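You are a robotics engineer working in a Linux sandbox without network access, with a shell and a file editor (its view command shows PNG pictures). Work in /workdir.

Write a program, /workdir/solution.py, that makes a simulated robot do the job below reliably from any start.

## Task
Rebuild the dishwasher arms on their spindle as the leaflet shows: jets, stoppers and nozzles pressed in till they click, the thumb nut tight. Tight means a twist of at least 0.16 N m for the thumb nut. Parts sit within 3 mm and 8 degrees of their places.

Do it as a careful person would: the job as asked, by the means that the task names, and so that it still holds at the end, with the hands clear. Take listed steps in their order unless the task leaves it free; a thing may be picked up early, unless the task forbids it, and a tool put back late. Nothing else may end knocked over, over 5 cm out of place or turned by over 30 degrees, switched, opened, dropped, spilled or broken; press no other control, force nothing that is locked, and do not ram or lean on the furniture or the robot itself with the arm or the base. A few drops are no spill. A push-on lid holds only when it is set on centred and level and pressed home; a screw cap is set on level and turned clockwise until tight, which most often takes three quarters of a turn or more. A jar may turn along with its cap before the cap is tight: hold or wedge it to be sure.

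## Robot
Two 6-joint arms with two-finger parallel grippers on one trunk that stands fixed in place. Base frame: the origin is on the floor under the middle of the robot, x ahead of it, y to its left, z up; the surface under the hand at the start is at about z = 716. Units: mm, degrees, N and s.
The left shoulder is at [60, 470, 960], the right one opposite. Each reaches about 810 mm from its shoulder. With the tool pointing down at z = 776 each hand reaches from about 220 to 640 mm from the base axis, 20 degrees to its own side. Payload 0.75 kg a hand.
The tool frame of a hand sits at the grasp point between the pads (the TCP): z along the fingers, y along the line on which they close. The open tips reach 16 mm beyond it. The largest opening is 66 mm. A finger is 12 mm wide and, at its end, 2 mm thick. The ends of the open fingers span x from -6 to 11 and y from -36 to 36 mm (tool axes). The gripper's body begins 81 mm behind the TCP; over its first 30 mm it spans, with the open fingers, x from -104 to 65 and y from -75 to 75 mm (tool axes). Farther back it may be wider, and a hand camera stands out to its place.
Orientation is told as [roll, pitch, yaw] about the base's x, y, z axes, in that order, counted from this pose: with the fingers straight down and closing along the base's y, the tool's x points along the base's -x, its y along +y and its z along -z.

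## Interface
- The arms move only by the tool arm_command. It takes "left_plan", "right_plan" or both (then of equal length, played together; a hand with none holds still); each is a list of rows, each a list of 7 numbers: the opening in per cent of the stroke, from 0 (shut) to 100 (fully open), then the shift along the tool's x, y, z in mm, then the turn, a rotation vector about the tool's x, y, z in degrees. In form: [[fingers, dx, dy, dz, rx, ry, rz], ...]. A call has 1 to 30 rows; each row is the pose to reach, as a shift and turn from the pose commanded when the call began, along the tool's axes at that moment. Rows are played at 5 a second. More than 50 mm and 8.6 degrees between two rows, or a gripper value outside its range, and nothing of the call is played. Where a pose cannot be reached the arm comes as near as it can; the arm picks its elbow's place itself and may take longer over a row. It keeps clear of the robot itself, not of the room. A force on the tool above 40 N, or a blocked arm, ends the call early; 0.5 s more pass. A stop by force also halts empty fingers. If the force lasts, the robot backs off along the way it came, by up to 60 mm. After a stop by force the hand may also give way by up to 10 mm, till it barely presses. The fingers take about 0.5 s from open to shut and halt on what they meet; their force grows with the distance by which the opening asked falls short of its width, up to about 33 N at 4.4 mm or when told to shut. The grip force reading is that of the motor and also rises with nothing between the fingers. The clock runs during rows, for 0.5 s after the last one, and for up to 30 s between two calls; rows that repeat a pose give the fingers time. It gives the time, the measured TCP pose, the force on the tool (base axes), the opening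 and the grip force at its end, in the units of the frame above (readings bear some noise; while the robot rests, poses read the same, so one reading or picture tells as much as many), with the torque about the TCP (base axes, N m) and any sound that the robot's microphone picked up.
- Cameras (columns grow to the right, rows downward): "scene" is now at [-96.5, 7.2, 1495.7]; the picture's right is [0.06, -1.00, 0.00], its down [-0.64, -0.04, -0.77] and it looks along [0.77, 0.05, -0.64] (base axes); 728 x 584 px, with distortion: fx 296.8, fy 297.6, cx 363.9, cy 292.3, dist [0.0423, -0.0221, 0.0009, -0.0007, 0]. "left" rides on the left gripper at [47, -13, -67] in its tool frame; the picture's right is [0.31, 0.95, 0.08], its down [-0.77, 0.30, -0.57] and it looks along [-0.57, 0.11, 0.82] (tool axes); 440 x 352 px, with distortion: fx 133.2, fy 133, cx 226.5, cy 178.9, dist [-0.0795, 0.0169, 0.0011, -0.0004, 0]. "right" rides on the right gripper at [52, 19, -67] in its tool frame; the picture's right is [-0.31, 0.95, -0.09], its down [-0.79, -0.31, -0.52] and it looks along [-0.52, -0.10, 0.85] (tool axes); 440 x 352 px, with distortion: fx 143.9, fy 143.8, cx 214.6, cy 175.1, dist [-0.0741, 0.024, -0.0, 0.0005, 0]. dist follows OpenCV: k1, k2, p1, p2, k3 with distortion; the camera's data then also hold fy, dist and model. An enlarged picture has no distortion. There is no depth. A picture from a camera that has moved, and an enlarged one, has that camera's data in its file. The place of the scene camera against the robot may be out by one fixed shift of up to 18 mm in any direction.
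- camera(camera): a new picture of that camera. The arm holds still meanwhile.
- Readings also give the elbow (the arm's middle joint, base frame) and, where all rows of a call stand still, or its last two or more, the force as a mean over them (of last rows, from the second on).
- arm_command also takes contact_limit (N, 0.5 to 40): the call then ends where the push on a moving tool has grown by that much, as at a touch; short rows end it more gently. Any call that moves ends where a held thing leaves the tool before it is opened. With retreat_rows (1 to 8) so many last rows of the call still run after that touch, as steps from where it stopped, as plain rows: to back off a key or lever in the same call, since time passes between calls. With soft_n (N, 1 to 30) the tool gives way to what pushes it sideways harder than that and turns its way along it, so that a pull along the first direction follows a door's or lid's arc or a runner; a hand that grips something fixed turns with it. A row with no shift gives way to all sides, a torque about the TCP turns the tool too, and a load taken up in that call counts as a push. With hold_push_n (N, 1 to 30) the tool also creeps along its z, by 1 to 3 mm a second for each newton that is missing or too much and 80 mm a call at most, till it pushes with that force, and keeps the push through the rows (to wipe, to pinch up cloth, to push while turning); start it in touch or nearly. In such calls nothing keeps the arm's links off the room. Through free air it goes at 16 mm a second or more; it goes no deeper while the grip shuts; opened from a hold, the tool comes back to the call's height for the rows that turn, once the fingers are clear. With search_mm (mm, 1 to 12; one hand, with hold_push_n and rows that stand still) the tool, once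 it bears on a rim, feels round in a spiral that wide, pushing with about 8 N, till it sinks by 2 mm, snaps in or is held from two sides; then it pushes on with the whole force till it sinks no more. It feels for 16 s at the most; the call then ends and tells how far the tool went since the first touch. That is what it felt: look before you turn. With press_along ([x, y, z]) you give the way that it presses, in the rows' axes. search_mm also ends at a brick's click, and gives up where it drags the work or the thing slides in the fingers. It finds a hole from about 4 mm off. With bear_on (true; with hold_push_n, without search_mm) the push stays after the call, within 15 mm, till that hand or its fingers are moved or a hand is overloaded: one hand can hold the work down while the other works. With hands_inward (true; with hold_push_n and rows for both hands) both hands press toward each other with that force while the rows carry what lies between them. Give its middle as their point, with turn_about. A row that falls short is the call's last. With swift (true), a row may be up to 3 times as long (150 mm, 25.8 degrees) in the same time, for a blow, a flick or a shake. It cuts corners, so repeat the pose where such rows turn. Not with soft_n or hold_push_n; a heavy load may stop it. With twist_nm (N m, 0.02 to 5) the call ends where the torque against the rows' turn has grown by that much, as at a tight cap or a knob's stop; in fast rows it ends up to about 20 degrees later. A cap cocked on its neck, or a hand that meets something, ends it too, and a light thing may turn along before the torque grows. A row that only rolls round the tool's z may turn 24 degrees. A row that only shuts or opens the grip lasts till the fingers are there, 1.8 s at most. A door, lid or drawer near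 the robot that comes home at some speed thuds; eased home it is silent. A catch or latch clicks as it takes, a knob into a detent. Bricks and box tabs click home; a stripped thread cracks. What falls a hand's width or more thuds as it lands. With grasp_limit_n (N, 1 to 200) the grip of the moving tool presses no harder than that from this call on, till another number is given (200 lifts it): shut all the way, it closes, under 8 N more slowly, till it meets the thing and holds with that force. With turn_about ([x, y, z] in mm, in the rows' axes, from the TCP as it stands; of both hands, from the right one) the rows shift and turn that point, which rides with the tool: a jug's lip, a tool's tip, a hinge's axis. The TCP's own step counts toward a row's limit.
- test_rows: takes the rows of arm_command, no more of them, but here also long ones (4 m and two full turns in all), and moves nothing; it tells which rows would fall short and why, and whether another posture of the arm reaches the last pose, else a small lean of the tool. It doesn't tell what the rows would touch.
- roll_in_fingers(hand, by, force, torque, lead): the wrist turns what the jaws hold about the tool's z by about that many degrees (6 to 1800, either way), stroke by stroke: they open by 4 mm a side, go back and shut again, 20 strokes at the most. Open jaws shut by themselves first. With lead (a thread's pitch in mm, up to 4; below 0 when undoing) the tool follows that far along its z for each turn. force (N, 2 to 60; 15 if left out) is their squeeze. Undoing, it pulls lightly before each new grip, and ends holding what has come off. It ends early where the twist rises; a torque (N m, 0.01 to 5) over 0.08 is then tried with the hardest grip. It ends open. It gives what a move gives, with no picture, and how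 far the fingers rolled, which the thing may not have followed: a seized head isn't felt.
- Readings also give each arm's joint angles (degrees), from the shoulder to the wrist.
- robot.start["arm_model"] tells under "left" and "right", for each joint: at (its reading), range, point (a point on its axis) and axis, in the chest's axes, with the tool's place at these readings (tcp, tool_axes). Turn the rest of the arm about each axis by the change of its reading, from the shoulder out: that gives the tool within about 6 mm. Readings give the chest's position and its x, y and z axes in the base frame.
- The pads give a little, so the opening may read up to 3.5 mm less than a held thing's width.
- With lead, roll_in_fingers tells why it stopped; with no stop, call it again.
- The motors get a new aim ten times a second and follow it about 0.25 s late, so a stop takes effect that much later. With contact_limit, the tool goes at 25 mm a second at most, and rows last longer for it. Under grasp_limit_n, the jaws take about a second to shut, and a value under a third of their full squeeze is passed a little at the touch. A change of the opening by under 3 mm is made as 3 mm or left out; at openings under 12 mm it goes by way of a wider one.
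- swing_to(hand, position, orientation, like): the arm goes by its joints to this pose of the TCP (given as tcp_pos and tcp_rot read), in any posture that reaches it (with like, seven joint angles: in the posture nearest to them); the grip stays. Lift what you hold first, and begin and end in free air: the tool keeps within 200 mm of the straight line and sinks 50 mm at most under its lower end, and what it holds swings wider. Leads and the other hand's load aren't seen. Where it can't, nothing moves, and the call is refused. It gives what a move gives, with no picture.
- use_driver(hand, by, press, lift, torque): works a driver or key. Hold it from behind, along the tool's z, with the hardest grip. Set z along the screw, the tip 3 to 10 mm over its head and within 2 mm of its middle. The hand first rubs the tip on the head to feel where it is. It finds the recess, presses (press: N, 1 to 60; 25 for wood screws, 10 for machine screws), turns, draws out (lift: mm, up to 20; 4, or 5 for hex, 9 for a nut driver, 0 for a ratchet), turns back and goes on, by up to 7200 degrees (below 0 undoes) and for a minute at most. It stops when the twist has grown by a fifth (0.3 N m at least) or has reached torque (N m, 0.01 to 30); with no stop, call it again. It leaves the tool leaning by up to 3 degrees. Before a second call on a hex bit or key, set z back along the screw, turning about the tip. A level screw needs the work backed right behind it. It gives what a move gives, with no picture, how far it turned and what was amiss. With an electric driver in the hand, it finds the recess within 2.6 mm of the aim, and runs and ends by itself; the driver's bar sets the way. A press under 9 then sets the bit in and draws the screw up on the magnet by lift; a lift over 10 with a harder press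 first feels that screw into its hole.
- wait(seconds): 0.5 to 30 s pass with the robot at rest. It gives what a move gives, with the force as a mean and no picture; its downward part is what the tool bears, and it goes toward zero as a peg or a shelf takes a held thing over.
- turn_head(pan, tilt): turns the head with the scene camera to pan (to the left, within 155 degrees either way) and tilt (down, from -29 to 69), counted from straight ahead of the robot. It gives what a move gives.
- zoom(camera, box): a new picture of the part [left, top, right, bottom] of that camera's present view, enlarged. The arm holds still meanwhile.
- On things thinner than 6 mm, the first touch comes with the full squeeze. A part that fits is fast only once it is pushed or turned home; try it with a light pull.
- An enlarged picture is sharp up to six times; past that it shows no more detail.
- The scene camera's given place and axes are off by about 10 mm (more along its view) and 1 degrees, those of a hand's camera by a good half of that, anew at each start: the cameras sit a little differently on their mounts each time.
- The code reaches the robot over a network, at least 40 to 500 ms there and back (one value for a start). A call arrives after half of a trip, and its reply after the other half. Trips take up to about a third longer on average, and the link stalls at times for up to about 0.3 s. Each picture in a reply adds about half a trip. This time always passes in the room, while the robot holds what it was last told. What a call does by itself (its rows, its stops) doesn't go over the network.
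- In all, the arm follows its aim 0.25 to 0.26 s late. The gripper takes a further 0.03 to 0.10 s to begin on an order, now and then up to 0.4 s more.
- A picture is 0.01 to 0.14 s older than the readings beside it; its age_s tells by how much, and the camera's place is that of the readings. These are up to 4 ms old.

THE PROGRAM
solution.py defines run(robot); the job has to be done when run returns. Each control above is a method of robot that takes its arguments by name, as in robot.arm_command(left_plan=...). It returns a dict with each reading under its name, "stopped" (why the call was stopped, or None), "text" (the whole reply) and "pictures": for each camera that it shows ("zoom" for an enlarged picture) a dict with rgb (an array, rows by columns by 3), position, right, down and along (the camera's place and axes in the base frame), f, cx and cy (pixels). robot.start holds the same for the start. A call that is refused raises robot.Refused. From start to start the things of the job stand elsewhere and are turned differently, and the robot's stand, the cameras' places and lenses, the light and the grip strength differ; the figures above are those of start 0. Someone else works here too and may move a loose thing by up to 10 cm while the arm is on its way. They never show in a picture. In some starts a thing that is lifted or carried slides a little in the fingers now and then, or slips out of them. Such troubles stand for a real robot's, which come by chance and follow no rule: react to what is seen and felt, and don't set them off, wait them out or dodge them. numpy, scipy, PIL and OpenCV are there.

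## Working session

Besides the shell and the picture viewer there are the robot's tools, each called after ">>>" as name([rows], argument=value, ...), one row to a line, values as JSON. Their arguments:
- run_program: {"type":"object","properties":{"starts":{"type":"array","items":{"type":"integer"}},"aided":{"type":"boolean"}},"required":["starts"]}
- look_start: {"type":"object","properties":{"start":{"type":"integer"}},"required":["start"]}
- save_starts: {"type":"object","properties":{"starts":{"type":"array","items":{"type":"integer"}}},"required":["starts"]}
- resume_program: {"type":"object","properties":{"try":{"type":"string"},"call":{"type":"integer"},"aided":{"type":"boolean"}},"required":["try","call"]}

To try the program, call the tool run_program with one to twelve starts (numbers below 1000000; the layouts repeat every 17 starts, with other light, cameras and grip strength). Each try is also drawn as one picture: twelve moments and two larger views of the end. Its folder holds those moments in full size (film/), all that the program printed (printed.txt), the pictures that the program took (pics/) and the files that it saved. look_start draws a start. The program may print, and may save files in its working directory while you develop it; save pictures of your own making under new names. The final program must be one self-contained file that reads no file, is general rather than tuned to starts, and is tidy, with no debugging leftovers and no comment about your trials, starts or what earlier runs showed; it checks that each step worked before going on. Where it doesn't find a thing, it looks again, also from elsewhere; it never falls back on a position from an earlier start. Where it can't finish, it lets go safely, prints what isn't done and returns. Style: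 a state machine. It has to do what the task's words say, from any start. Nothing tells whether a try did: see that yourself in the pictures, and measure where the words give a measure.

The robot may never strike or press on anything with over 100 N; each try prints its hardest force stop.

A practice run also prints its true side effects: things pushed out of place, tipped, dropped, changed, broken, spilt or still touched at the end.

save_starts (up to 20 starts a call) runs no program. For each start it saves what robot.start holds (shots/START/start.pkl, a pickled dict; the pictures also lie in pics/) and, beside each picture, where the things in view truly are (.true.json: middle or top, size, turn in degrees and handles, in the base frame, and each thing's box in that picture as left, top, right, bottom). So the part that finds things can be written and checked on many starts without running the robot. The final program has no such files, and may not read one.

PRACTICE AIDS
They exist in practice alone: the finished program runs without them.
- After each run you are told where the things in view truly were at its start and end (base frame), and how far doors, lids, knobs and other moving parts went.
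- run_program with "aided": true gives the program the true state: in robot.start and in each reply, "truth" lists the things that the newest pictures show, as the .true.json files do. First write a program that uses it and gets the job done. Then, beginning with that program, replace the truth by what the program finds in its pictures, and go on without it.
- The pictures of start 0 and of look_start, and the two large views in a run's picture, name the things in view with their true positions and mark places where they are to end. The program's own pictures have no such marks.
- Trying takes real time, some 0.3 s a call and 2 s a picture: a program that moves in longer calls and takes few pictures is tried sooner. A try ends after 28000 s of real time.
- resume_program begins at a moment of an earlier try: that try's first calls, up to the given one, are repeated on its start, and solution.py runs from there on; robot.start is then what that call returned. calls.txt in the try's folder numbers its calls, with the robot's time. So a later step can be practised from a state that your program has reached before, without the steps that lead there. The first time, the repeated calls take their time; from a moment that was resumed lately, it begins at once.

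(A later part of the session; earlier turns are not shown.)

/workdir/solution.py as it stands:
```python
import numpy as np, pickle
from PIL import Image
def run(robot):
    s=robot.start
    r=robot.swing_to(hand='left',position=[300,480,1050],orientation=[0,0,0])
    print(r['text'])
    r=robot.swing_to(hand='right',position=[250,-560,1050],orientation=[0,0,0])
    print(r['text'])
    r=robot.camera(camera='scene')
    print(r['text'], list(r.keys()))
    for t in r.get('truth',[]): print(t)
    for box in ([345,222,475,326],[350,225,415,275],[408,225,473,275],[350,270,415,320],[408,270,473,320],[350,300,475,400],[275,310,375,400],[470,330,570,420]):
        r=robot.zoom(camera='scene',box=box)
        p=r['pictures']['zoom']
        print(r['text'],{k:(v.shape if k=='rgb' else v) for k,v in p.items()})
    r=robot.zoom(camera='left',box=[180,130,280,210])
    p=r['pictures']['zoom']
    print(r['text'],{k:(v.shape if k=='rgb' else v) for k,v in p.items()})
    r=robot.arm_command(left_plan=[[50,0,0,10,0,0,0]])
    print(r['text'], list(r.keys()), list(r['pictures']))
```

View /workdir/pics/all.png

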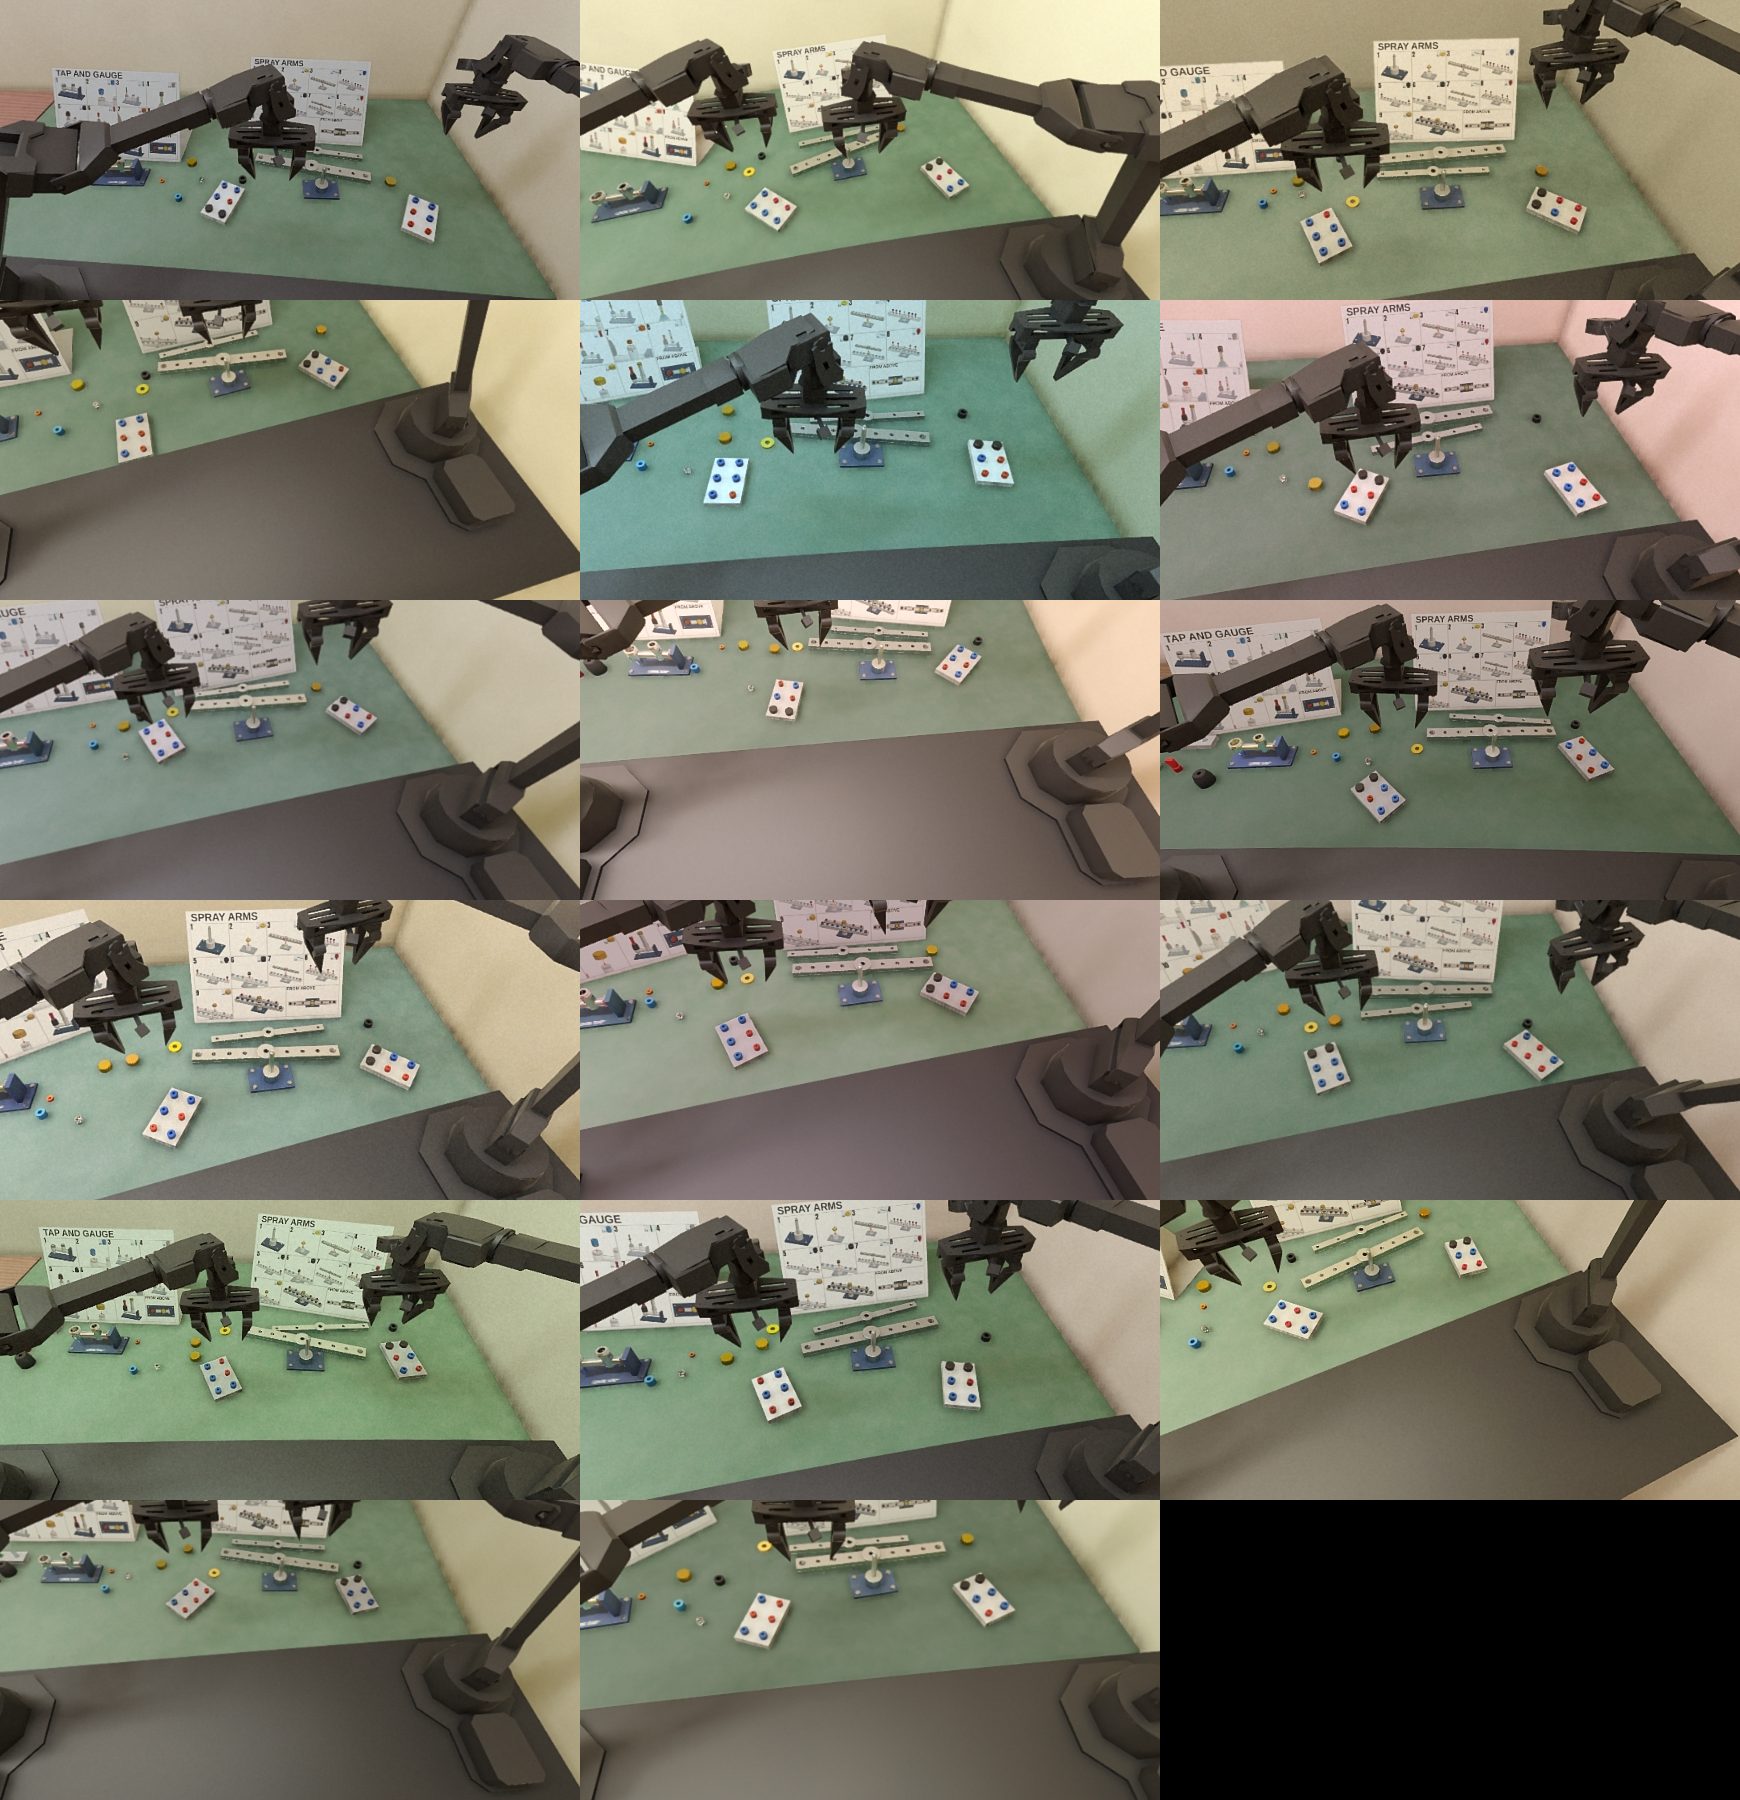

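```bash
cd /workdir; ls runs/003_start0 runs/003_start0/pics; head -c 6000 runs/003_start0/printed.txt | cut -c1-220; cat runs/003_start0/calls.txt | cut -c1-200
```

```text
runs/003_start0:
calls.txt
film
film.png
pics
printed.txt
solution.py

runs/003_start0/pics:
000_left.json
000_left.png
000_right.json
000_right.png
000_scene.json
000_scene.png
003_scene.json
003_scene.png
004_zoom.json
004_zoom.png
005_zoom.json
005_zoom.png
006_zoom.json
006_zoom.png
007_zoom.json
007_zoom.png
008_zoom.json
008_zoom.png
009_zoom.json
009_zoom.png
010_zoom.json
010_zoom.png
011_zoom.json
011_zoom.png
012_zoom.json
012_zoom.png
time_s: 2.0
left_tcp_pos: [302.2, 479.5, 1045.0]
left_tcp_rot: [0.0, 1.4, -0.1]
left_wrist_force: [12.7, -0.2, 4.8]
left_ft_torque: [0.12, 0.34, 0.02]
left_gripper_width: 66.0
left_gripper_force: 0.0
left_joint angles: [-2.2, -21.0, 0.0, 114.2, 0.0, 88.2, -2.3]
left_elbow: [8.0, 468.2, 1261.0]
right_tcp_pos: [444.9, -396.8, 1037.9]
right_tcp_rot: [-0.3, 0.7, 0.0]
right_wrist_force: [-1.5, -0.4, -1.4]
right_ft_torque: [0.12, -0.14, 0.02]
right_gripper_width: 66.0
right_gripper_force: 0.0
right_joint angles: [10.9, 6.8, 0.0, 85.7, -0.2, 88.3, 10.8]
right_elbow: [153.1, -452.0, 1251.2]
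chest position: [0.0, -0.0, 959.9]
chest axes: [[1.0, 0.0001, 0.0], [-0.0001, 1.0, 0.0], [0.0, 0.0, 1.0]]
head pan, tilt: [3.7, 39.6]
time_s: 3.5
left_tcp_pos: [301.9, 479.8, 1044.8]
left_tcp_rot: [0.0, 1.4, 0.0]
left_wrist_force: [12.1, -0.2, 5.8]
left_ft_torque: [0.1, 0.31, 0.01]
left_gripper_width: 66.0
left_gripper_force: 0.1
left_joint angles: [-2.3, -21.1, 0.0, 114.3, 0.0, 88.2, -2.4]
left_elbow: [7.1, 468.0, 1260.8]
right_tcp_pos: [253.4, -560.7, 1046.6]
right_tcp_rot: [0.1, 0.7, 0.3]
right_wrist_force: [10.5, -3.3, 4.9]
right_ft_torque: [-0.27, -0.29, -0.05]
right_gripper_width: 66.0
right_gripper_force: 0.0
right_joint angles: [-24.9, -27.1, 0.0, 118.6, -0.2, 89.3, -25.2]
right_elbow: [-16.0, -434.9, 1254.0]
chest position: [0.0, -0.0, 959.9]
chest axes: [[1.0, -0.0001, 0.0], [0.0001, 1.0, 0.0], [0.0, 0.0, 1.0]]
head pan, tilt: [3.7, 39.6]
taken ['stopped', 'text', 'taken', 'truth', 'pictures']
{'name': 'thrust washer', 'centre': [644.0, 125.0, 719.0], 'size': [34.0, 34.0, 6.0], 'yaw': -57.0, 'tilt': 0, 'foot_top_z': [716.0, 722.0]}
{'name': 'wash arm', 'centre': [578.0, -95.0, 729.0], 'size': [380.0, 48.0, 26.0], 'yaw': -99.0, 'tilt': 0, 'foot_top_z': [716.0, 742.0]}
{'name': 'spacer bush', 'centre': [511.0, 129.0, 724.0], 'size': [24.0, 24.0, 16.0], 'yaw': -75.0, 'tilt': 0, 'foot_top_z': [716.0, 732.0]}
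{'name': 'rinse arm', 'centre': [655.0, -119.0, 726.0], 'size': [310.0, 36.0, 20.0], 'yaw': -96.0, 'tilt': 0, 'foot_top_z': [716.0, 736.0]}
{'name': 'wash jet', 'centre': [449.0, -437.0, 733.0], 'size': [18.0, 18.0, 22.0], 'yaw': -52.0, 'tilt': 0, 'foot_top_z': [722.0, 744.0]}
{'name': 'wash jet', 'centre': [468.0, -397.0, 733.0], 'size': [18.0, 18.0, 22.0], 'yaw': 75.0, 'tilt': 0, 'foot_top_z': [722.0, 744.0]}
{'name': 'wash jet', 'centre': [409.0, -418.0, 733.0], 'size': [18.0, 18.0, 22.0], 'yaw': 62.0, 'tilt': 0, 'foot_top_z': [722.0, 744.0]}
{'name': 'wash jet', 'centre': [432.0, 196.0, 733.0], 'size': [18.0, 18.0, 22.0], 'yaw': -122.0, 'tilt': 0, 'foot_top_z': [722.0, 744.0]}
{'name': 'wash jet', 'centre': [459.0, 139.0, 733.0], 'size': [18.0, 18.0, 22.0], 'yaw': -38.0, 'tilt': 0, 'foot_top_z': [722.0, 744.0]}
{'name': 'wash jet', 'centre': [474.0, 181.0, 733.0], 'size': [18.0, 18.0, 22.0], 'yaw': -157.0, 'tilt': 0, 'foot_top_z': [722.0, 744.0]}
{'name': 'clean-out stopper', 'centre': [375.0, 170.0, 733.0], 'size': [23.0, 23.0, 22.0], 'yaw': 126.0, 'tilt': 0, 'foot_top_z': [722.0, 744.0]}
{'name': 'clean-out stopper', 'centre': [389.0, 211.0, 733.0], 'size': [23.0, 23.0, 22.0], 'yaw': -65.0, 'tilt': 0, 'foot_top_z': [722.0, 744.0]}
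{'name': 'rinse nozzle', 'centre': [368.0, -398.0, 733.0], 'size': [15.0, 15.0, 22.0], 'yaw': 20.0, 'tilt': 0, 'foot_top_z': [722.0, 744.0]}
{'name': 'rinse nozzle', 'centre': [387.0, -359.0, 733.0], 'size': [15.0, 15.0, 22.0], 'yaw': -50.0, 'tilt': 0, 'foot_top_z': [722.0, 744.0]}
{'name': 'rinse nozzle', 'centre': [417.0, 155.0, 733.0], 'size': [15.0, 15.0, 22.0], 'yaw': -90.0, 'tilt': 0, 'foot_top_z': [722.0, 744.0]}
{'name': 'rinse nozzle', 'centre': [427.0, -378.0, 733.0], 'size': [15.0, 15.0, 22.0], 'yaw': -61.0, 'tilt': 0, 'foot_top_z': [722.0, 744.0]}
5.61 times; it has an f, cx and cy of its own {'position': array([ -96.5,    7.2, 1495.7]), 'right': array([ 0.0647, -0.9979,  0.    ]), 'down': array([-0.6364, -0.0412, -0.7703]), 'along': array([ 0.7687,  0.0498, -0.63
11.21 times; it has an f, cx and cy of its own {'position': array([ -96.5,    7.2, 1495.7]), 'right': array([ 0.0647, -0.9979,  0.    ]), 'down': array([-0.6364, -0.0412, -0.7703]), 'along': array([ 0.7687,  0.0498, -0.6
11.27 times; it has an f, cx and cy of its own {'position': array([ -96.5,    7.2, 1495.7]), 'right': array([ 0.0647, -0.9979,  0.    ]), 'down': array([-0.6364, -0.0413, -0.7703]), 'along': array([ 0.7687,  0.0498, -0.6
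11.20 times; it has an f, cx and cy of its own {'position': array([ -96.5,    7.2, 1495.7]), 'right': array([ 0.0647, -0.9979,  0.    ]), 'down': array([-0.6364, -0.0413, -0.7703]), 'along': array([ 0.7687,  0.0498, -0.6
11.29 times; it has an f, cx and cy of its own {'position': array([ -96.5,    7.2, 1495.7]), 'right': array([ 0.0647, -0.9979,  0.    ]), 'down': array([-0.6364, -0.0413, -0.7703]), 'along': array([ 0.7687,  0.0498, -0.6
5.85 times; it has an f, cx and cy of its own {'position': array([ -96.5,    7.2, 1495.7]), 'right': array([ 0.0647, -0.9979,  0.    ]), 'down': array([-0.6364, -0.0413, -0.7703]), 'along': array([ 0.7687,  0.0498, -0.63
6.52 times; it has an f, cx and cy of its own {'position': array([ -96.5,    7.2, 1495.7]), 'right': array([ 0.0647, -0.9979,  0.    ]), 'down': array([-0.6364, -0.0413, -0.7703]), 'along': array([ 0.7687,  0.0498, -0.63
6.54 times; it has an f, cx and cy of its own {'position': array([ -96.5,    7.2, 1495.7]), 'right': array([ 0.0647, -0.9979
1 2.0 s swing_to
2 3.5 s swing_to
3 3.6 s camera
4 3.7 s zoom
5 3.8 s zoom
6 3.9 s zoom
7 4.0 s zoom
8 4.2 s zoom
9 4.3 s zoom
10 4.4 s zoom
11 4.5 s zoom
12 4.7 s zoom
13 5.5 s arm_command
```

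View /workdir/runs/003_start0/film.png

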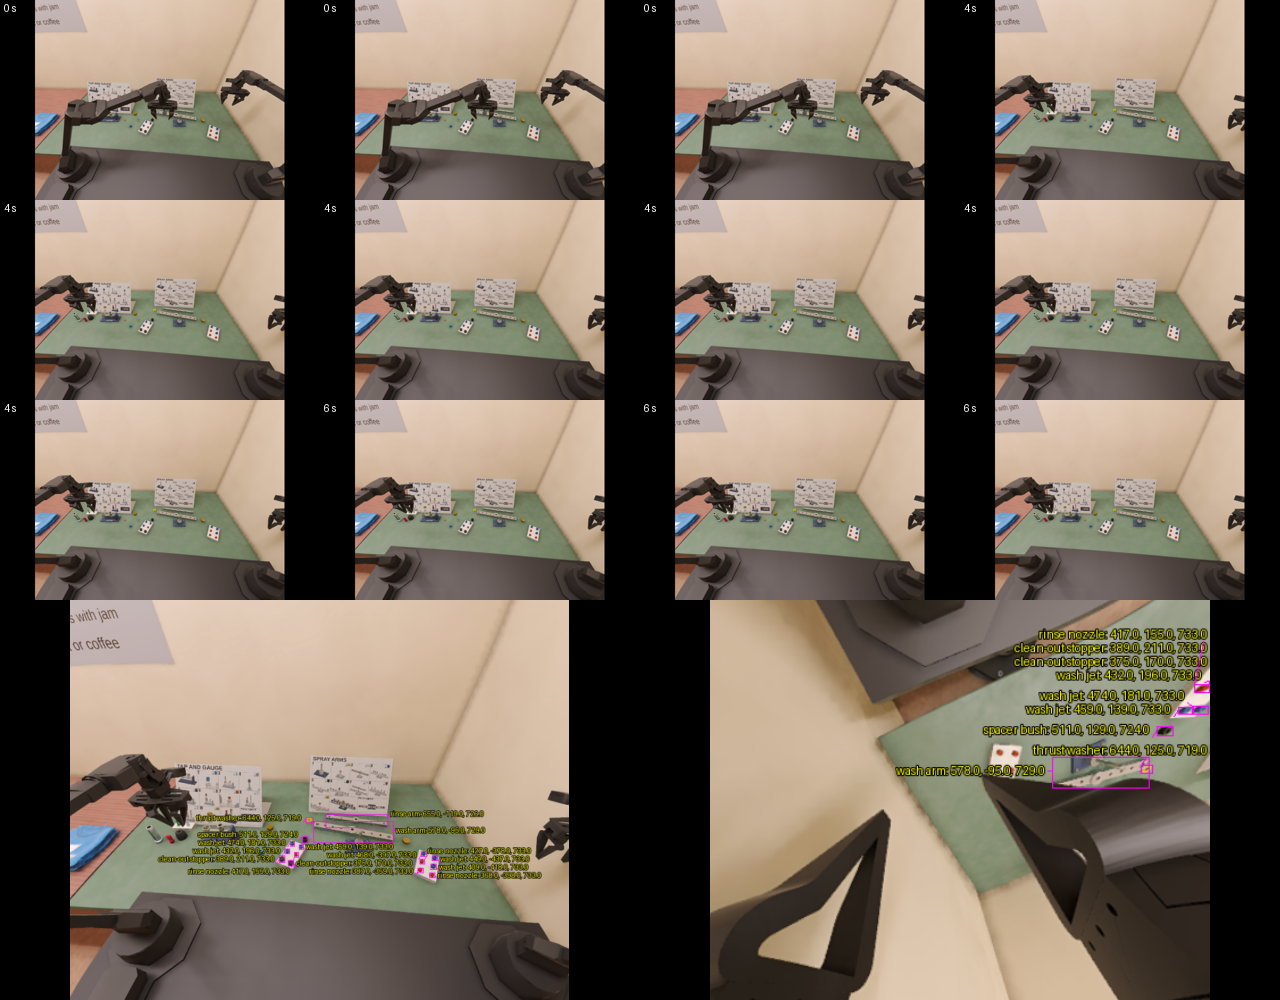

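View /workdir/runs/003_start0/pics/004_zoom.png

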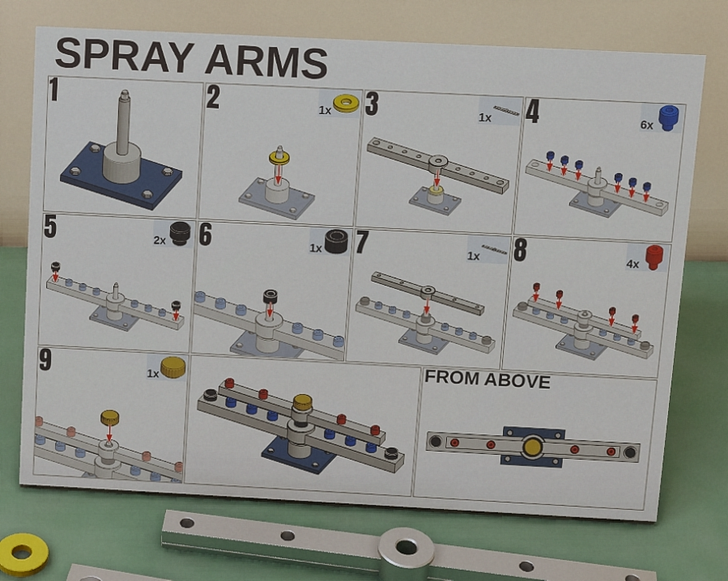

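View /workdir/runs/003_start0/pics/009_zoom.png

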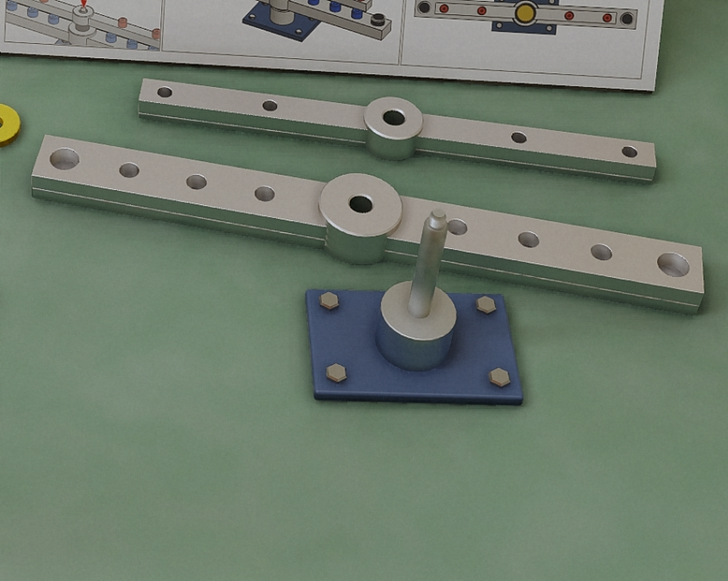

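View /workdir/runs/003_start0/pics/010_zoom.png

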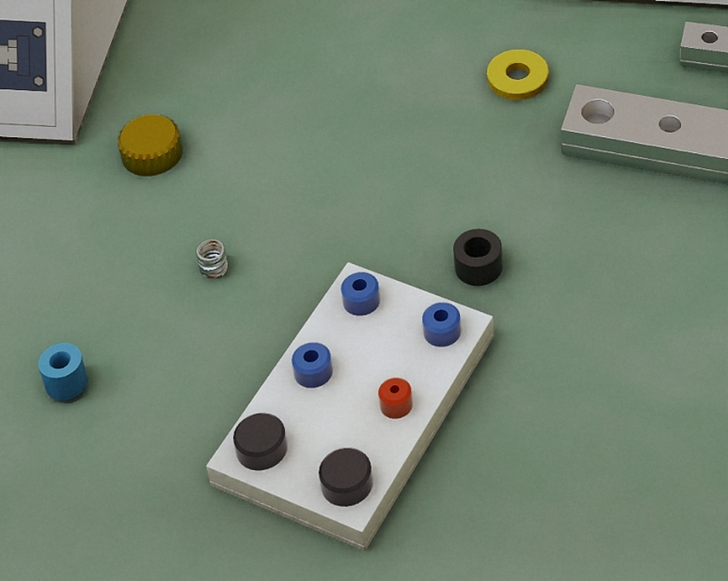

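View /workdir/runs/003_start0/pics/011_zoom.png

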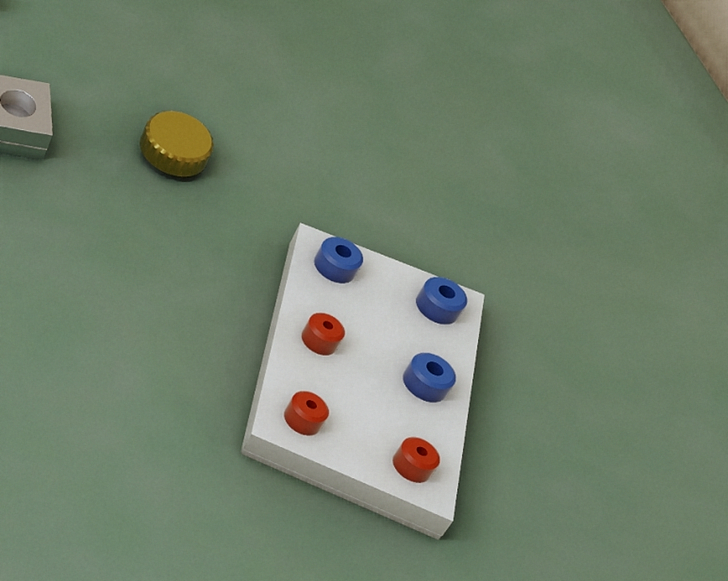

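```bash
cd /workdir; python3 - <<'EOF'
import json,pickle,numpy as np
for s in range(17):
    T=json.load(open(f'shots/{s}/pics/000_scene.true.json'))['things']
    d=pickle.load(open(f'shots/{s}/start.pkl','rb'))
    o=[]
    for n in ['thrust washer','wash arm','spacer bush','rinse arm']:
        t=[x for x in T if x['name']==n]
        o.append(f"{n[:6]} {int(t[0]['centre'][0])},{int(t[0]['centre'][1])}"+(f",{int(t[0]['yaw'])}" if 'arm' in n else '') if t else n[:6]+' -')
    sizes={(x['name'],tuple(x['size']),x['tilt']) for x in T}
    z=min(x['foot_top_z'][0] for x in T)
    P=np.array([x['centre'][:2] for x in T if x['size'][2]==22])
    L=P[P[:,1]>-100];R=P[P[:,1]<-100]
    print(s,z,' | '.join(o),L.mean(0).round(),R.mean(0).round(),len(T),d['head pan, tilt'],d['pictures']['scene']['position'],[round(d['pictures'][c]['f']) for c in ('scene','left','right')])
    if s==0: S0=sizes; print(S0)
    if sizes-S0: print('   ',sizes-S0)
for s in range(0,17,2):
    d=pickle.load(open(f'shots/{s}/start.pkl','rb'))
    o=''
    for h in ('left','right'):
        A=np.array(d['arm_model'][h]['tool_axes']).T
        from scipy.spatial.transform import Rotation as Ro
        Rt=Ro.from_euler('xyz',d[h+'_tcp_rot'],degrees=True).as_matrix()@np.diag([-1,1,-1])
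        p=d['pictures'][h]
        o+=f"{(Rt.T@(p['position']-d[h+'_tcp_pos'])).round(0)} {(Rt.T@p['along']).round(2)} {(Rt.T@p['right']).round(2)} {p['rgb'].shape[:2]}  "
    print(s,o)
EOF
```

```text
0 716.0 thrust 644,125 | wash a 578,-95,-99 | spacer 511,129 | rinse  655,-119,-96 [424. 175.] [ 418. -398.] 16 [3.7, 39.6] [ -96.5    7.2 1495.7] [297, 133, 144]
{('thrust washer', (34.0, 34.0, 6.0), 0), ('wash jet', (18.0, 18.0, 22.0), 0), ('clean-out stopper', (23.0, 23.0, 22.0), 0), ('rinse nozzle', (15.0, 15.0, 22.0), 0), ('wash arm', (380.0, 48.0, 26.0), 0), ('rinse arm', (310.0, 36.0, 20.0), 0), ('spacer bush', (24.0, 24.0, 16.0), 0)}
1 720.0 thrust 511,231 | wash a 538,-88,-73 | spacer 569,195 | rinse  612,-88,-84 [363. 150.] [ 386. -389.] 16 [-9.6, 42.5] [-100.9  -17.9 1490.3] [279, 147, 206]
2 720.0 thrust 486,51 | wash a 608,-208,-92 | spacer 647,81 | rinse  545,-173,-96 [394. 118.] [ 380. -452.] 16 [-9.3, 42.5] [-100.8  -17.4 1490.3] [359, 159, 147]
3 718.0 thrust 454,146 | wash a 485,-97,-98 | spacer 498,132 | rinse  564,-71,-87 [298. 178.] [ 378. -378.] 16 [-16.2, 61.1] [-128.8  -22.7 1459.3] [304, 149, 154]
4 716.0 thrust 538,94 | wash a 547,-131,-99 | spacer 606,-435 | rinse  606,-173,-90 [420. 182.] [ 436. -447.] 16 [-4.6, 48.5] [-107.1   -8.1 1479.3] [384, 138, 157]
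5 722.0 thrust 601,76 | wash a 614,-158,-86 | spacer 580,-470 | rinse  550,-150,-83 [398.  34.] [ 342. -468.] 16 [-9.7, 45.2] [-104.1  -17.6 1485.2] [370, 150, 157]
6 716.0 thrust 578,67 | wash a 558,-159,-97 | spacer 576,162 | rinse  622,-165,-92 [473. 105.] [ 445. -463.] 16 [-12.3, 48.4] [-108.9  -21.2 1479.6] [321, 140, 158]
7 719.0 thrust 584,70 | wash a 558,-155,-99 | spacer 546,-498 | rinse  616,-195,-101 [379. 110.] [ 460. -412.] 16 [-5.9, 61.7] [-127.1   -8.2 1458.5] [302, 158, 171]
8 726.0 thrust 505,86 | wash a 560,-131,-89 | spacer 599,-393 | rinse  618,-163,-95 [348. 176.] [ 473. -383.] 16 [0.4, 44.2] [-1.013e+02  9.000e-01  1.487e+03] [319, 153, 144]
9 717.0 thrust 572,31 | wash a 476,-194,-103 | spacer 508,-506 | rinse  543,-221,-97 [361.  58.] [ 357. -487.] 16 [-15.5, 47.1] [-108.6  -27.2 1481.8] [365, 172, 164]
10 715.0 thrust 570,127 | wash a 539,-183,-98 | spacer 639,158 | rinse  607,-141,-98 [372. 148.] [ 402. -382.] 16 [-12.2, 54.1] [-116.7  -19.6 1469.9] [366, 142, 157]
11 716.0 thrust 521,99 | wash a 582,-232,-101 | spacer 412,-476 | rinse  518,-191,-94 [382.  67.] [ 314. -447.] 16 [-12.6, 52.0] [-113.8  -20.8 1473.4] [351, 150, 150]
12 721.0 thrust 593,94 | wash a 536,-151,-106 | spacer 594,-451 | rinse  594,-215,-89 [405.  95.] [ 464. -437.] 16 [-0.4, 47.5] [-1.0550e+02 -7.0000e-01  1.4811e+03] [306, 137, 142]
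13 727.0 thrust 635,89 | wash a 555,-173,-84 | spacer 496,-478 | rinse  626,-174,-80 [414.  86.] [ 361. -352.] 16 [-11.5, 46.2] [-105.8  -20.5 1483.5] [375, 128, 145]
14 723.0 thrust 536,107 | wash a 522,-167,-82 | spacer 611,28 | rinse  626,-193,-85 [399.  72.] [ 409. -432.] 16 [-23.9, 60.5] [-131.8  -33.3 1460.1] [328, 154, 162]
15 719.0 thrust 519,42 | wash a 545,-168,-106 | spacer 510,-422 | rinse  617,-176,-100 [420. 113.] [ 394. -384.] 16 [-6.4, 56.7] [-119.1   -9.9 1465.9] [305, 151, 154]
16 726.0 thrust 630,163 | wash a 556,-108,-87 | spacer 522,267 | rinse  607,-57,-89 [393. 159.] [ 398. -354.] 16 [-6.1, 56.6] [-118.9   -9.4 1466. ] [377, 147, 147]
0 [ 47. -13. -65.] [-0.57  0.11  0.82] [0.31 0.95 0.08] (352, 440)  [ 53.  20. -67.] [-0.52 -0.1   0.85] [-0.32  0.95 -0.09] (352, 440)  
2 [ 42. -15. -60.] [-0.59  0.12  0.8 ] [ 0.16  0.99 -0.04] (352, 440)  [ 53.  14. -62.] [-0.61 -0.14  0.78] [-0.27  0.96 -0.04] (352, 440)  
4 [ 52. -10. -65.] [-0.63  0.17  0.76] [ 0.18  0.98 -0.06] (352, 440)  [ 47.  18. -67.] [-0.64 -0.15  0.75] [-0.3   0.95 -0.07] (352, 440)  
6 [ 48.  -6. -60.] [-0.53  0.2   0.82] [ 0.26  0.96 -0.06] (352, 440)  [ 56.  12. -67.] [-0.64 -0.17  0.75] [-0.26  0.97  0.  ] (352, 440)  
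8 [ 50. -15. -64.] [-0.61  0.09  0.78] [0.15 0.99 0.  ] (352, 440)  [ 49.  18. -68.] [-0.55 -0.11  0.83] [-0.3   0.95 -0.07] (352, 440)  
10 [ 49.  -7. -60.] [-0.57  0.12  0.81] [0.22 0.97 0.01] (352, 440)  [ 50.  13. -62.] [-0.62 -0.15  0.77] [-0.24  0.97 -0.  ] (352, 440)  
12 [ 48.  -9. -65.] [-0.57  0.13  0.81] [0.3  0.95 0.06] (352, 440)  [ 51.   8. -64.] [-0.55 -0.15  0.82] [-0.22  0.97  0.02] (352, 440)  
14 [ 48. -16. -61.] [-0.63  0.1   0.77] [0.24 0.97 0.06] (352, 440)  [ 53.  10. -65.] [-0.57 -0.14  0.81] [-0.27  0.96 -0.03] (352, 440)  
16 [ 46. -15. -61.] [-0.6   0.14  0.79] [ 0.21  0.98 -0.01] (352, 440)  [ 54.   9. -64.] [-0.5  -0.18  0.84] [-0.28  0.96  0.04] (352, 440)  
```

```bash
mkdir -p /workdir/dev; cd /workdir; cat > dev/base0.py <<'EOF'
import numpy as np, pickle, time
from scipy.spatial.transform import Rotation as Ro
D=np.diag([-1.,1,-1])
def rot(rpy): return Ro.from_euler('xyz',rpy,degrees=True).as_matrix()@D
def rpy(R): return Ro.from_matrix(R@D).as_euler('xyz',degrees=True)
class H:
    def __init__(s,robot,h):
        s.r=robot;s.h=h;s.last=robot.start;s.p=np.array(s.last[h+'_tcp_pos']);s.R=rot(s.last[h+'_tcp_rot']);s.g=100
    def pos(s): return np.array(s.last[s.h+'_tcp_pos'])
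    def swing(s,p,o):
        s.last=s.r.swing_to(hand=s.h,position=list(map(float,p)),orientation=list(map(float,o)));s.p=np.array(p,float);s.R=rot(o)
    def move(s,p=None,R=None,g=None,step=40,hold=0,**kw):
        p=s.p if p is None else np.array(p,float);R=s.R if R is None else R
        if g is not None:s.g=g
        d=s.R.T@(p-s.p);w=Ro.from_matrix(s.R.T@R).as_rotvec(degrees=True)
        n=int(max(1,np.ceil(np.linalg.norm(d)/step),np.ceil(np.linalg.norm(w)/8)))
        rows=[[s.g,*(d*k/n),*(w*k/n)] for k in range(1,n+1)]
        rows+=[rows[-1]]*hold
        s.last=s.r.arm_command(**{s.h+'_plan':[[float(v) for v in r] for r in rows]},**kw);s.p=p;s.R=R
        return s.last
    def show(s,t=''):
        l=s.last;h=s.h
        print(t,l['time_s'],'err',(s.pos()-s.p).round(1),'pos',s.pos(),'rot',l[h+'_tcp_rot'],'F',l[h+'_wrist_force'],'q',l[h+'_joint angles'],l['stopped'] or '')
EOF
cat dev/base0.py - > solution.py <<'EOF'
def run(robot):
    L=H(robot,'left');R=H(robot,'right')
    L.swing([300,480,1050],[0,0,0])
    R.swing([400,-250,900],[0,0,30]);R.show('swing')
    R.move([400,-250,800]);R.show('down')
    for i in range(3):
        R.last=robot.wait(seconds=2);R.show('wait')
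    for ax in range(3):
        for sg,n in ((1,6),(-1,10),(1,4)):
            for i in range(n):
                p=R.p.copy();p[ax]+=sg
                R.move(p);R.show(f'ax{ax} {sg}')
    log=[]
    def shot(A,zooms=()):
        r=robot.camera(camera=A.h)
        for b in zooms: robot.zoom(camera=A.h,box=b)
    R.move([418,-398,830],rot([0,0,0]));R.show();shot(R,[[0,0,440,352],[140,110,290,230]])
    R.move([409,-418,770],g=45);R.show();shot(R,[[0,0,440,352],[140,110,290,230]])
    R.move([409,-418,790],g=0,hold=3);R.show();shot(R,[[140,110,290,230]])
    R.move([409,-418,900],g=100)
    R.move([470,-120,900],rot([0,0,40]));R.show();shot(R,[[0,0,440,352],[140,110,290,230]])
    robot.zoom(camera='scene',box=[350,280,475,380])
EOF
```

```text
(no output)
```

>>> run_program(starts=[0], aided=true)

```text
start 0: the program ran to its end; ended at 68 s after 83 calls; force stops 0; side effects: none; picture: runs/004_start0/film.png
truly, at the start (base frame, mm): thrust washer middle [644.0, 125.0, 719.0], turned -57.0 degrees; wash arm middle [578.0, -95.0, 729.0], turned -99.0 degrees; spacer bush middle [511.0, 129.0, 724.0], turned -75.0 degrees; rinse arm middle [655.0, -119.0, 726.0], turned -96.0 degrees; wash jet middle [449.0, -437.0, 733.0], turned -52.0 degrees; wash jet middle [468.0, -397.0, 733.0], turned 75.0 degrees; wash jet middle [409.0, -418.0, 733.0], turned 62.0 degrees; wash jet middle [432.0, 196.0, 733.0], turned -122.0 degrees; wash jet middle [459.0, 139.0, 733.0], turned -38.0 degrees; wash jet middle [474.0, 181.0, 733.0], turned -157.0 degrees; clean-out stopper middle [375.0, 170.0, 733.0], turned 126.0 degrees; clean-out stopper middle [389.0, 211.0, 733.0], turned -65.0 degrees; rinse nozzle middle [368.0, -398.0, 733.0],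 turned 20.0 degrees; rinse nozzle middle [387.0, -359.0, 733.0], turned -50.0 degrees; rinse nozzle middle [417.0, 155.0, 733.0], turned -90.0 degrees; rinse nozzle middle [427.0, -378.0, 733.0], turned -61.0 degrees
truly, at the end (base frame, mm): thrust washer middle [644.0, 125.0, 719.0], turned -57.0 degrees; wash arm middle [578.0, -95.0, 729.0], turned -99.0 degrees; spacer bush middle [511.0, 129.0, 724.0], turned -75.0 degrees; rinse arm middle [655.0, -119.0, 726.0], turned -96.0 degrees; wash jet middle [449.0, -437.0, 733.0], turned -52.0 degrees; wash jet middle [468.0, -397.0, 733.0], turned 75.0 degrees; wash jet middle [409.0, -418.0, 733.0], turned 62.0 degrees; wash jet middle [432.0, 196.0, 733.0], turned -122.0 degrees; wash jet middle [459.0, 139.0, 733.0], turned -38.0 degrees; wash jet middle [474.0, 181.0, 733.0], turned -157.0 degrees; clean-out stopper middle [375.0, 170.0, 733.0], turned 126.0 degrees; clean-out stopper middle [389.0, 211.0, 733.0], turned -65.0 degrees; rinse nozzle middle [368.0, -398.0, 733.0], turned 20.0 degrees; rinse nozzle middle [387.0, -359.0, 733.0], turned -50.0 degrees; rinse nozzle middle [417.0, 155.0, 733.0], turned -90.0 degrees; rinse nozzle middle [427.0, -378.0, 733.0], turned -61.0 degrees
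q [32.8, 27.1, 0.0, 107.1, 0.0, 48.2, 2.6] 
ax2 -1 49.8 err [ -6.7  -5.  -12.3] pos [ 393.3 -255.   791.7] rot [-0.1, 2.3, 30.1] F [-4.2, -2.9, -5.0] q [32.8, 27.1, 0.0, 107.1, 0.0, 48.2, 2.6] 
ax2 -1 50.5 err [ -6.7  -5.  -11.3] pos [ 393.3 -255.   791.7] rot [-0.1, 2.3, 30.1] F [-5.0, -2.5, -2.6] q [32.8, 27.1, 0.0, 107.1, 0.0, 48.2, 2.6] 
ax2 -1 51.3 err [ -6.1  -4.6 -10.3] pos [ 393.9 -254.6  791.7] rot [-0.1, 2.1, 30.1] F [-4.7, -3.9, -1.5] q [32.8, 27.1, 0.0, 107.1, 0.0, 48.0, 2.6] 
ax2 -1 52.1 err [-5.1 -3.9 -9.6] pos [ 394.9 -253.9  791.4] rot [-0.1, 1.8, 30.1] F [0.9, -0.3, 0.4] q [32.8, 27.1, 0.0, 107.1, 0.0, 47.7, 2.6] 
ax2 -1 52.9 err [-4.9 -3.8 -8.6] pos [ 395.1 -253.8  791.4] rot [-0.1, 1.7, 30.1] F [-3.7, -3.0, 1.0] q [32.8, 27.1, 0.0, 107.1, 0.0, 47.7, 2.6] 
ax2 -1 53.7 err [-4.6 -3.7 -7.5] pos [ 395.4 -253.7  791.5] rot [-0.1, 1.6, 30.1] F [-4.7, -3.9, 1.7] q [32.8, 27.1, 0.0, 107.1, 0.0, 47.5, 2.6] 
ax2 -1 54.5 err [-4.  -3.4 -6.4] pos [ 396.  -253.4  791.6] rot [0.0, 1.4, 30.1] F [-3.2, -3.7, 3.1] q [32.8, 27.1, 0.0, 107.1, 0.0, 47.3, 2.6] 
ax2 -1 55.3 err [-3.8 -3.2 -5.4] pos [ 396.2 -253.2  791.6] rot [0.0, 1.3, 30.1] F [-6.2, -6.6, 3.5] q [32.8, 27.1, 0.0, 107.1, 0.0, 47.3, 2.6] 
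ax2 -1 56.0 err [-3.5 -2.5 -4.5] pos [ 396.5 -252.5  791.5] rot [0.0, 1.1, 30.1] F [-2.7, -2.1, 5.1] q [32.8, 27.1, 0.0, 107.1, 0.0, 47.0, 2.6] 
ax2 1 56.8 err [-3.4 -2.5 -5.5] pos [ 396.6 -252.5  791.5] rot [0.0, 1.1, 30.1] F [-1.9, -2.7, 2.8] q [32.8, 27.1, 0.0, 107.1, 0.0, 47.0, 2.6] 
ax2 1 57.6 err [-3.4 -2.5 -6.5] pos [ 396.6 -252.5  791.5] rot [0.0, 1.1, 30.1] F [-3.1, -2.0, 0.5] q [32.8, 27.1, 0.0, 107.1, 0.0, 47.0, 2.6] 
ax2 1 58.4 err [-3.5 -2.5 -7.5] pos [ 396.5 -252.5  791.5] rot [0.0, 1.1, 30.1] F [-2.3, -2.9, -0.3] q [32.8, 27.1, 0.0, 107.1, 0.0, 47.0, 2.6] 
ax2 1 59.2 err [-3.9 -2.8 -8.5] pos [ 396.1 -252.8  791.5] rot [0.0, 1.2, 30.1] F [-2.0, -1.2, -1.1] q [32.8, 27.1, 0.0, 107.1, 0.0, 47.1, 2.6] 
 60.8 err [ -4.5   0.2 -12.4] pos [ 413.5 -397.8  817.6] rot [-0.3, 1.6, 0.4] F [9.9, 2.7, -7.8] q [11.5, 18.3, 0.0, 115.7, 0.1, 47.6, 11.0] 
 62.1 err [0.2 2.7 0.5] pos [ 409.2 -415.3  770.5] rot [0.0, 0.1, 0.0] F [4.5, 1.4, 4.4] q [8.9, 23.7, 0.0, 119.7, 0.0, 36.9, 8.9] 
 63.8 err [ -5.7   1.7 -11.8] pos [ 403.3 -416.3  778.2] rot [-0.3, 1.7, 0.0] F [10.1, 2.8, -8.6] q [8.9, 22.4, 0.0, 119.7, 0.0, 39.7, 8.9] 
 67.4 err [-1.7 -4.5 -7. ] pos [ 468.3 -124.5  893. ] rot [0.1, 1.1, 39.6] F [-17.0, -15.9, -2.8] q [40.2, 41.5, 0.0, 58.6, 0.1, 81.0, 0.5]
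```

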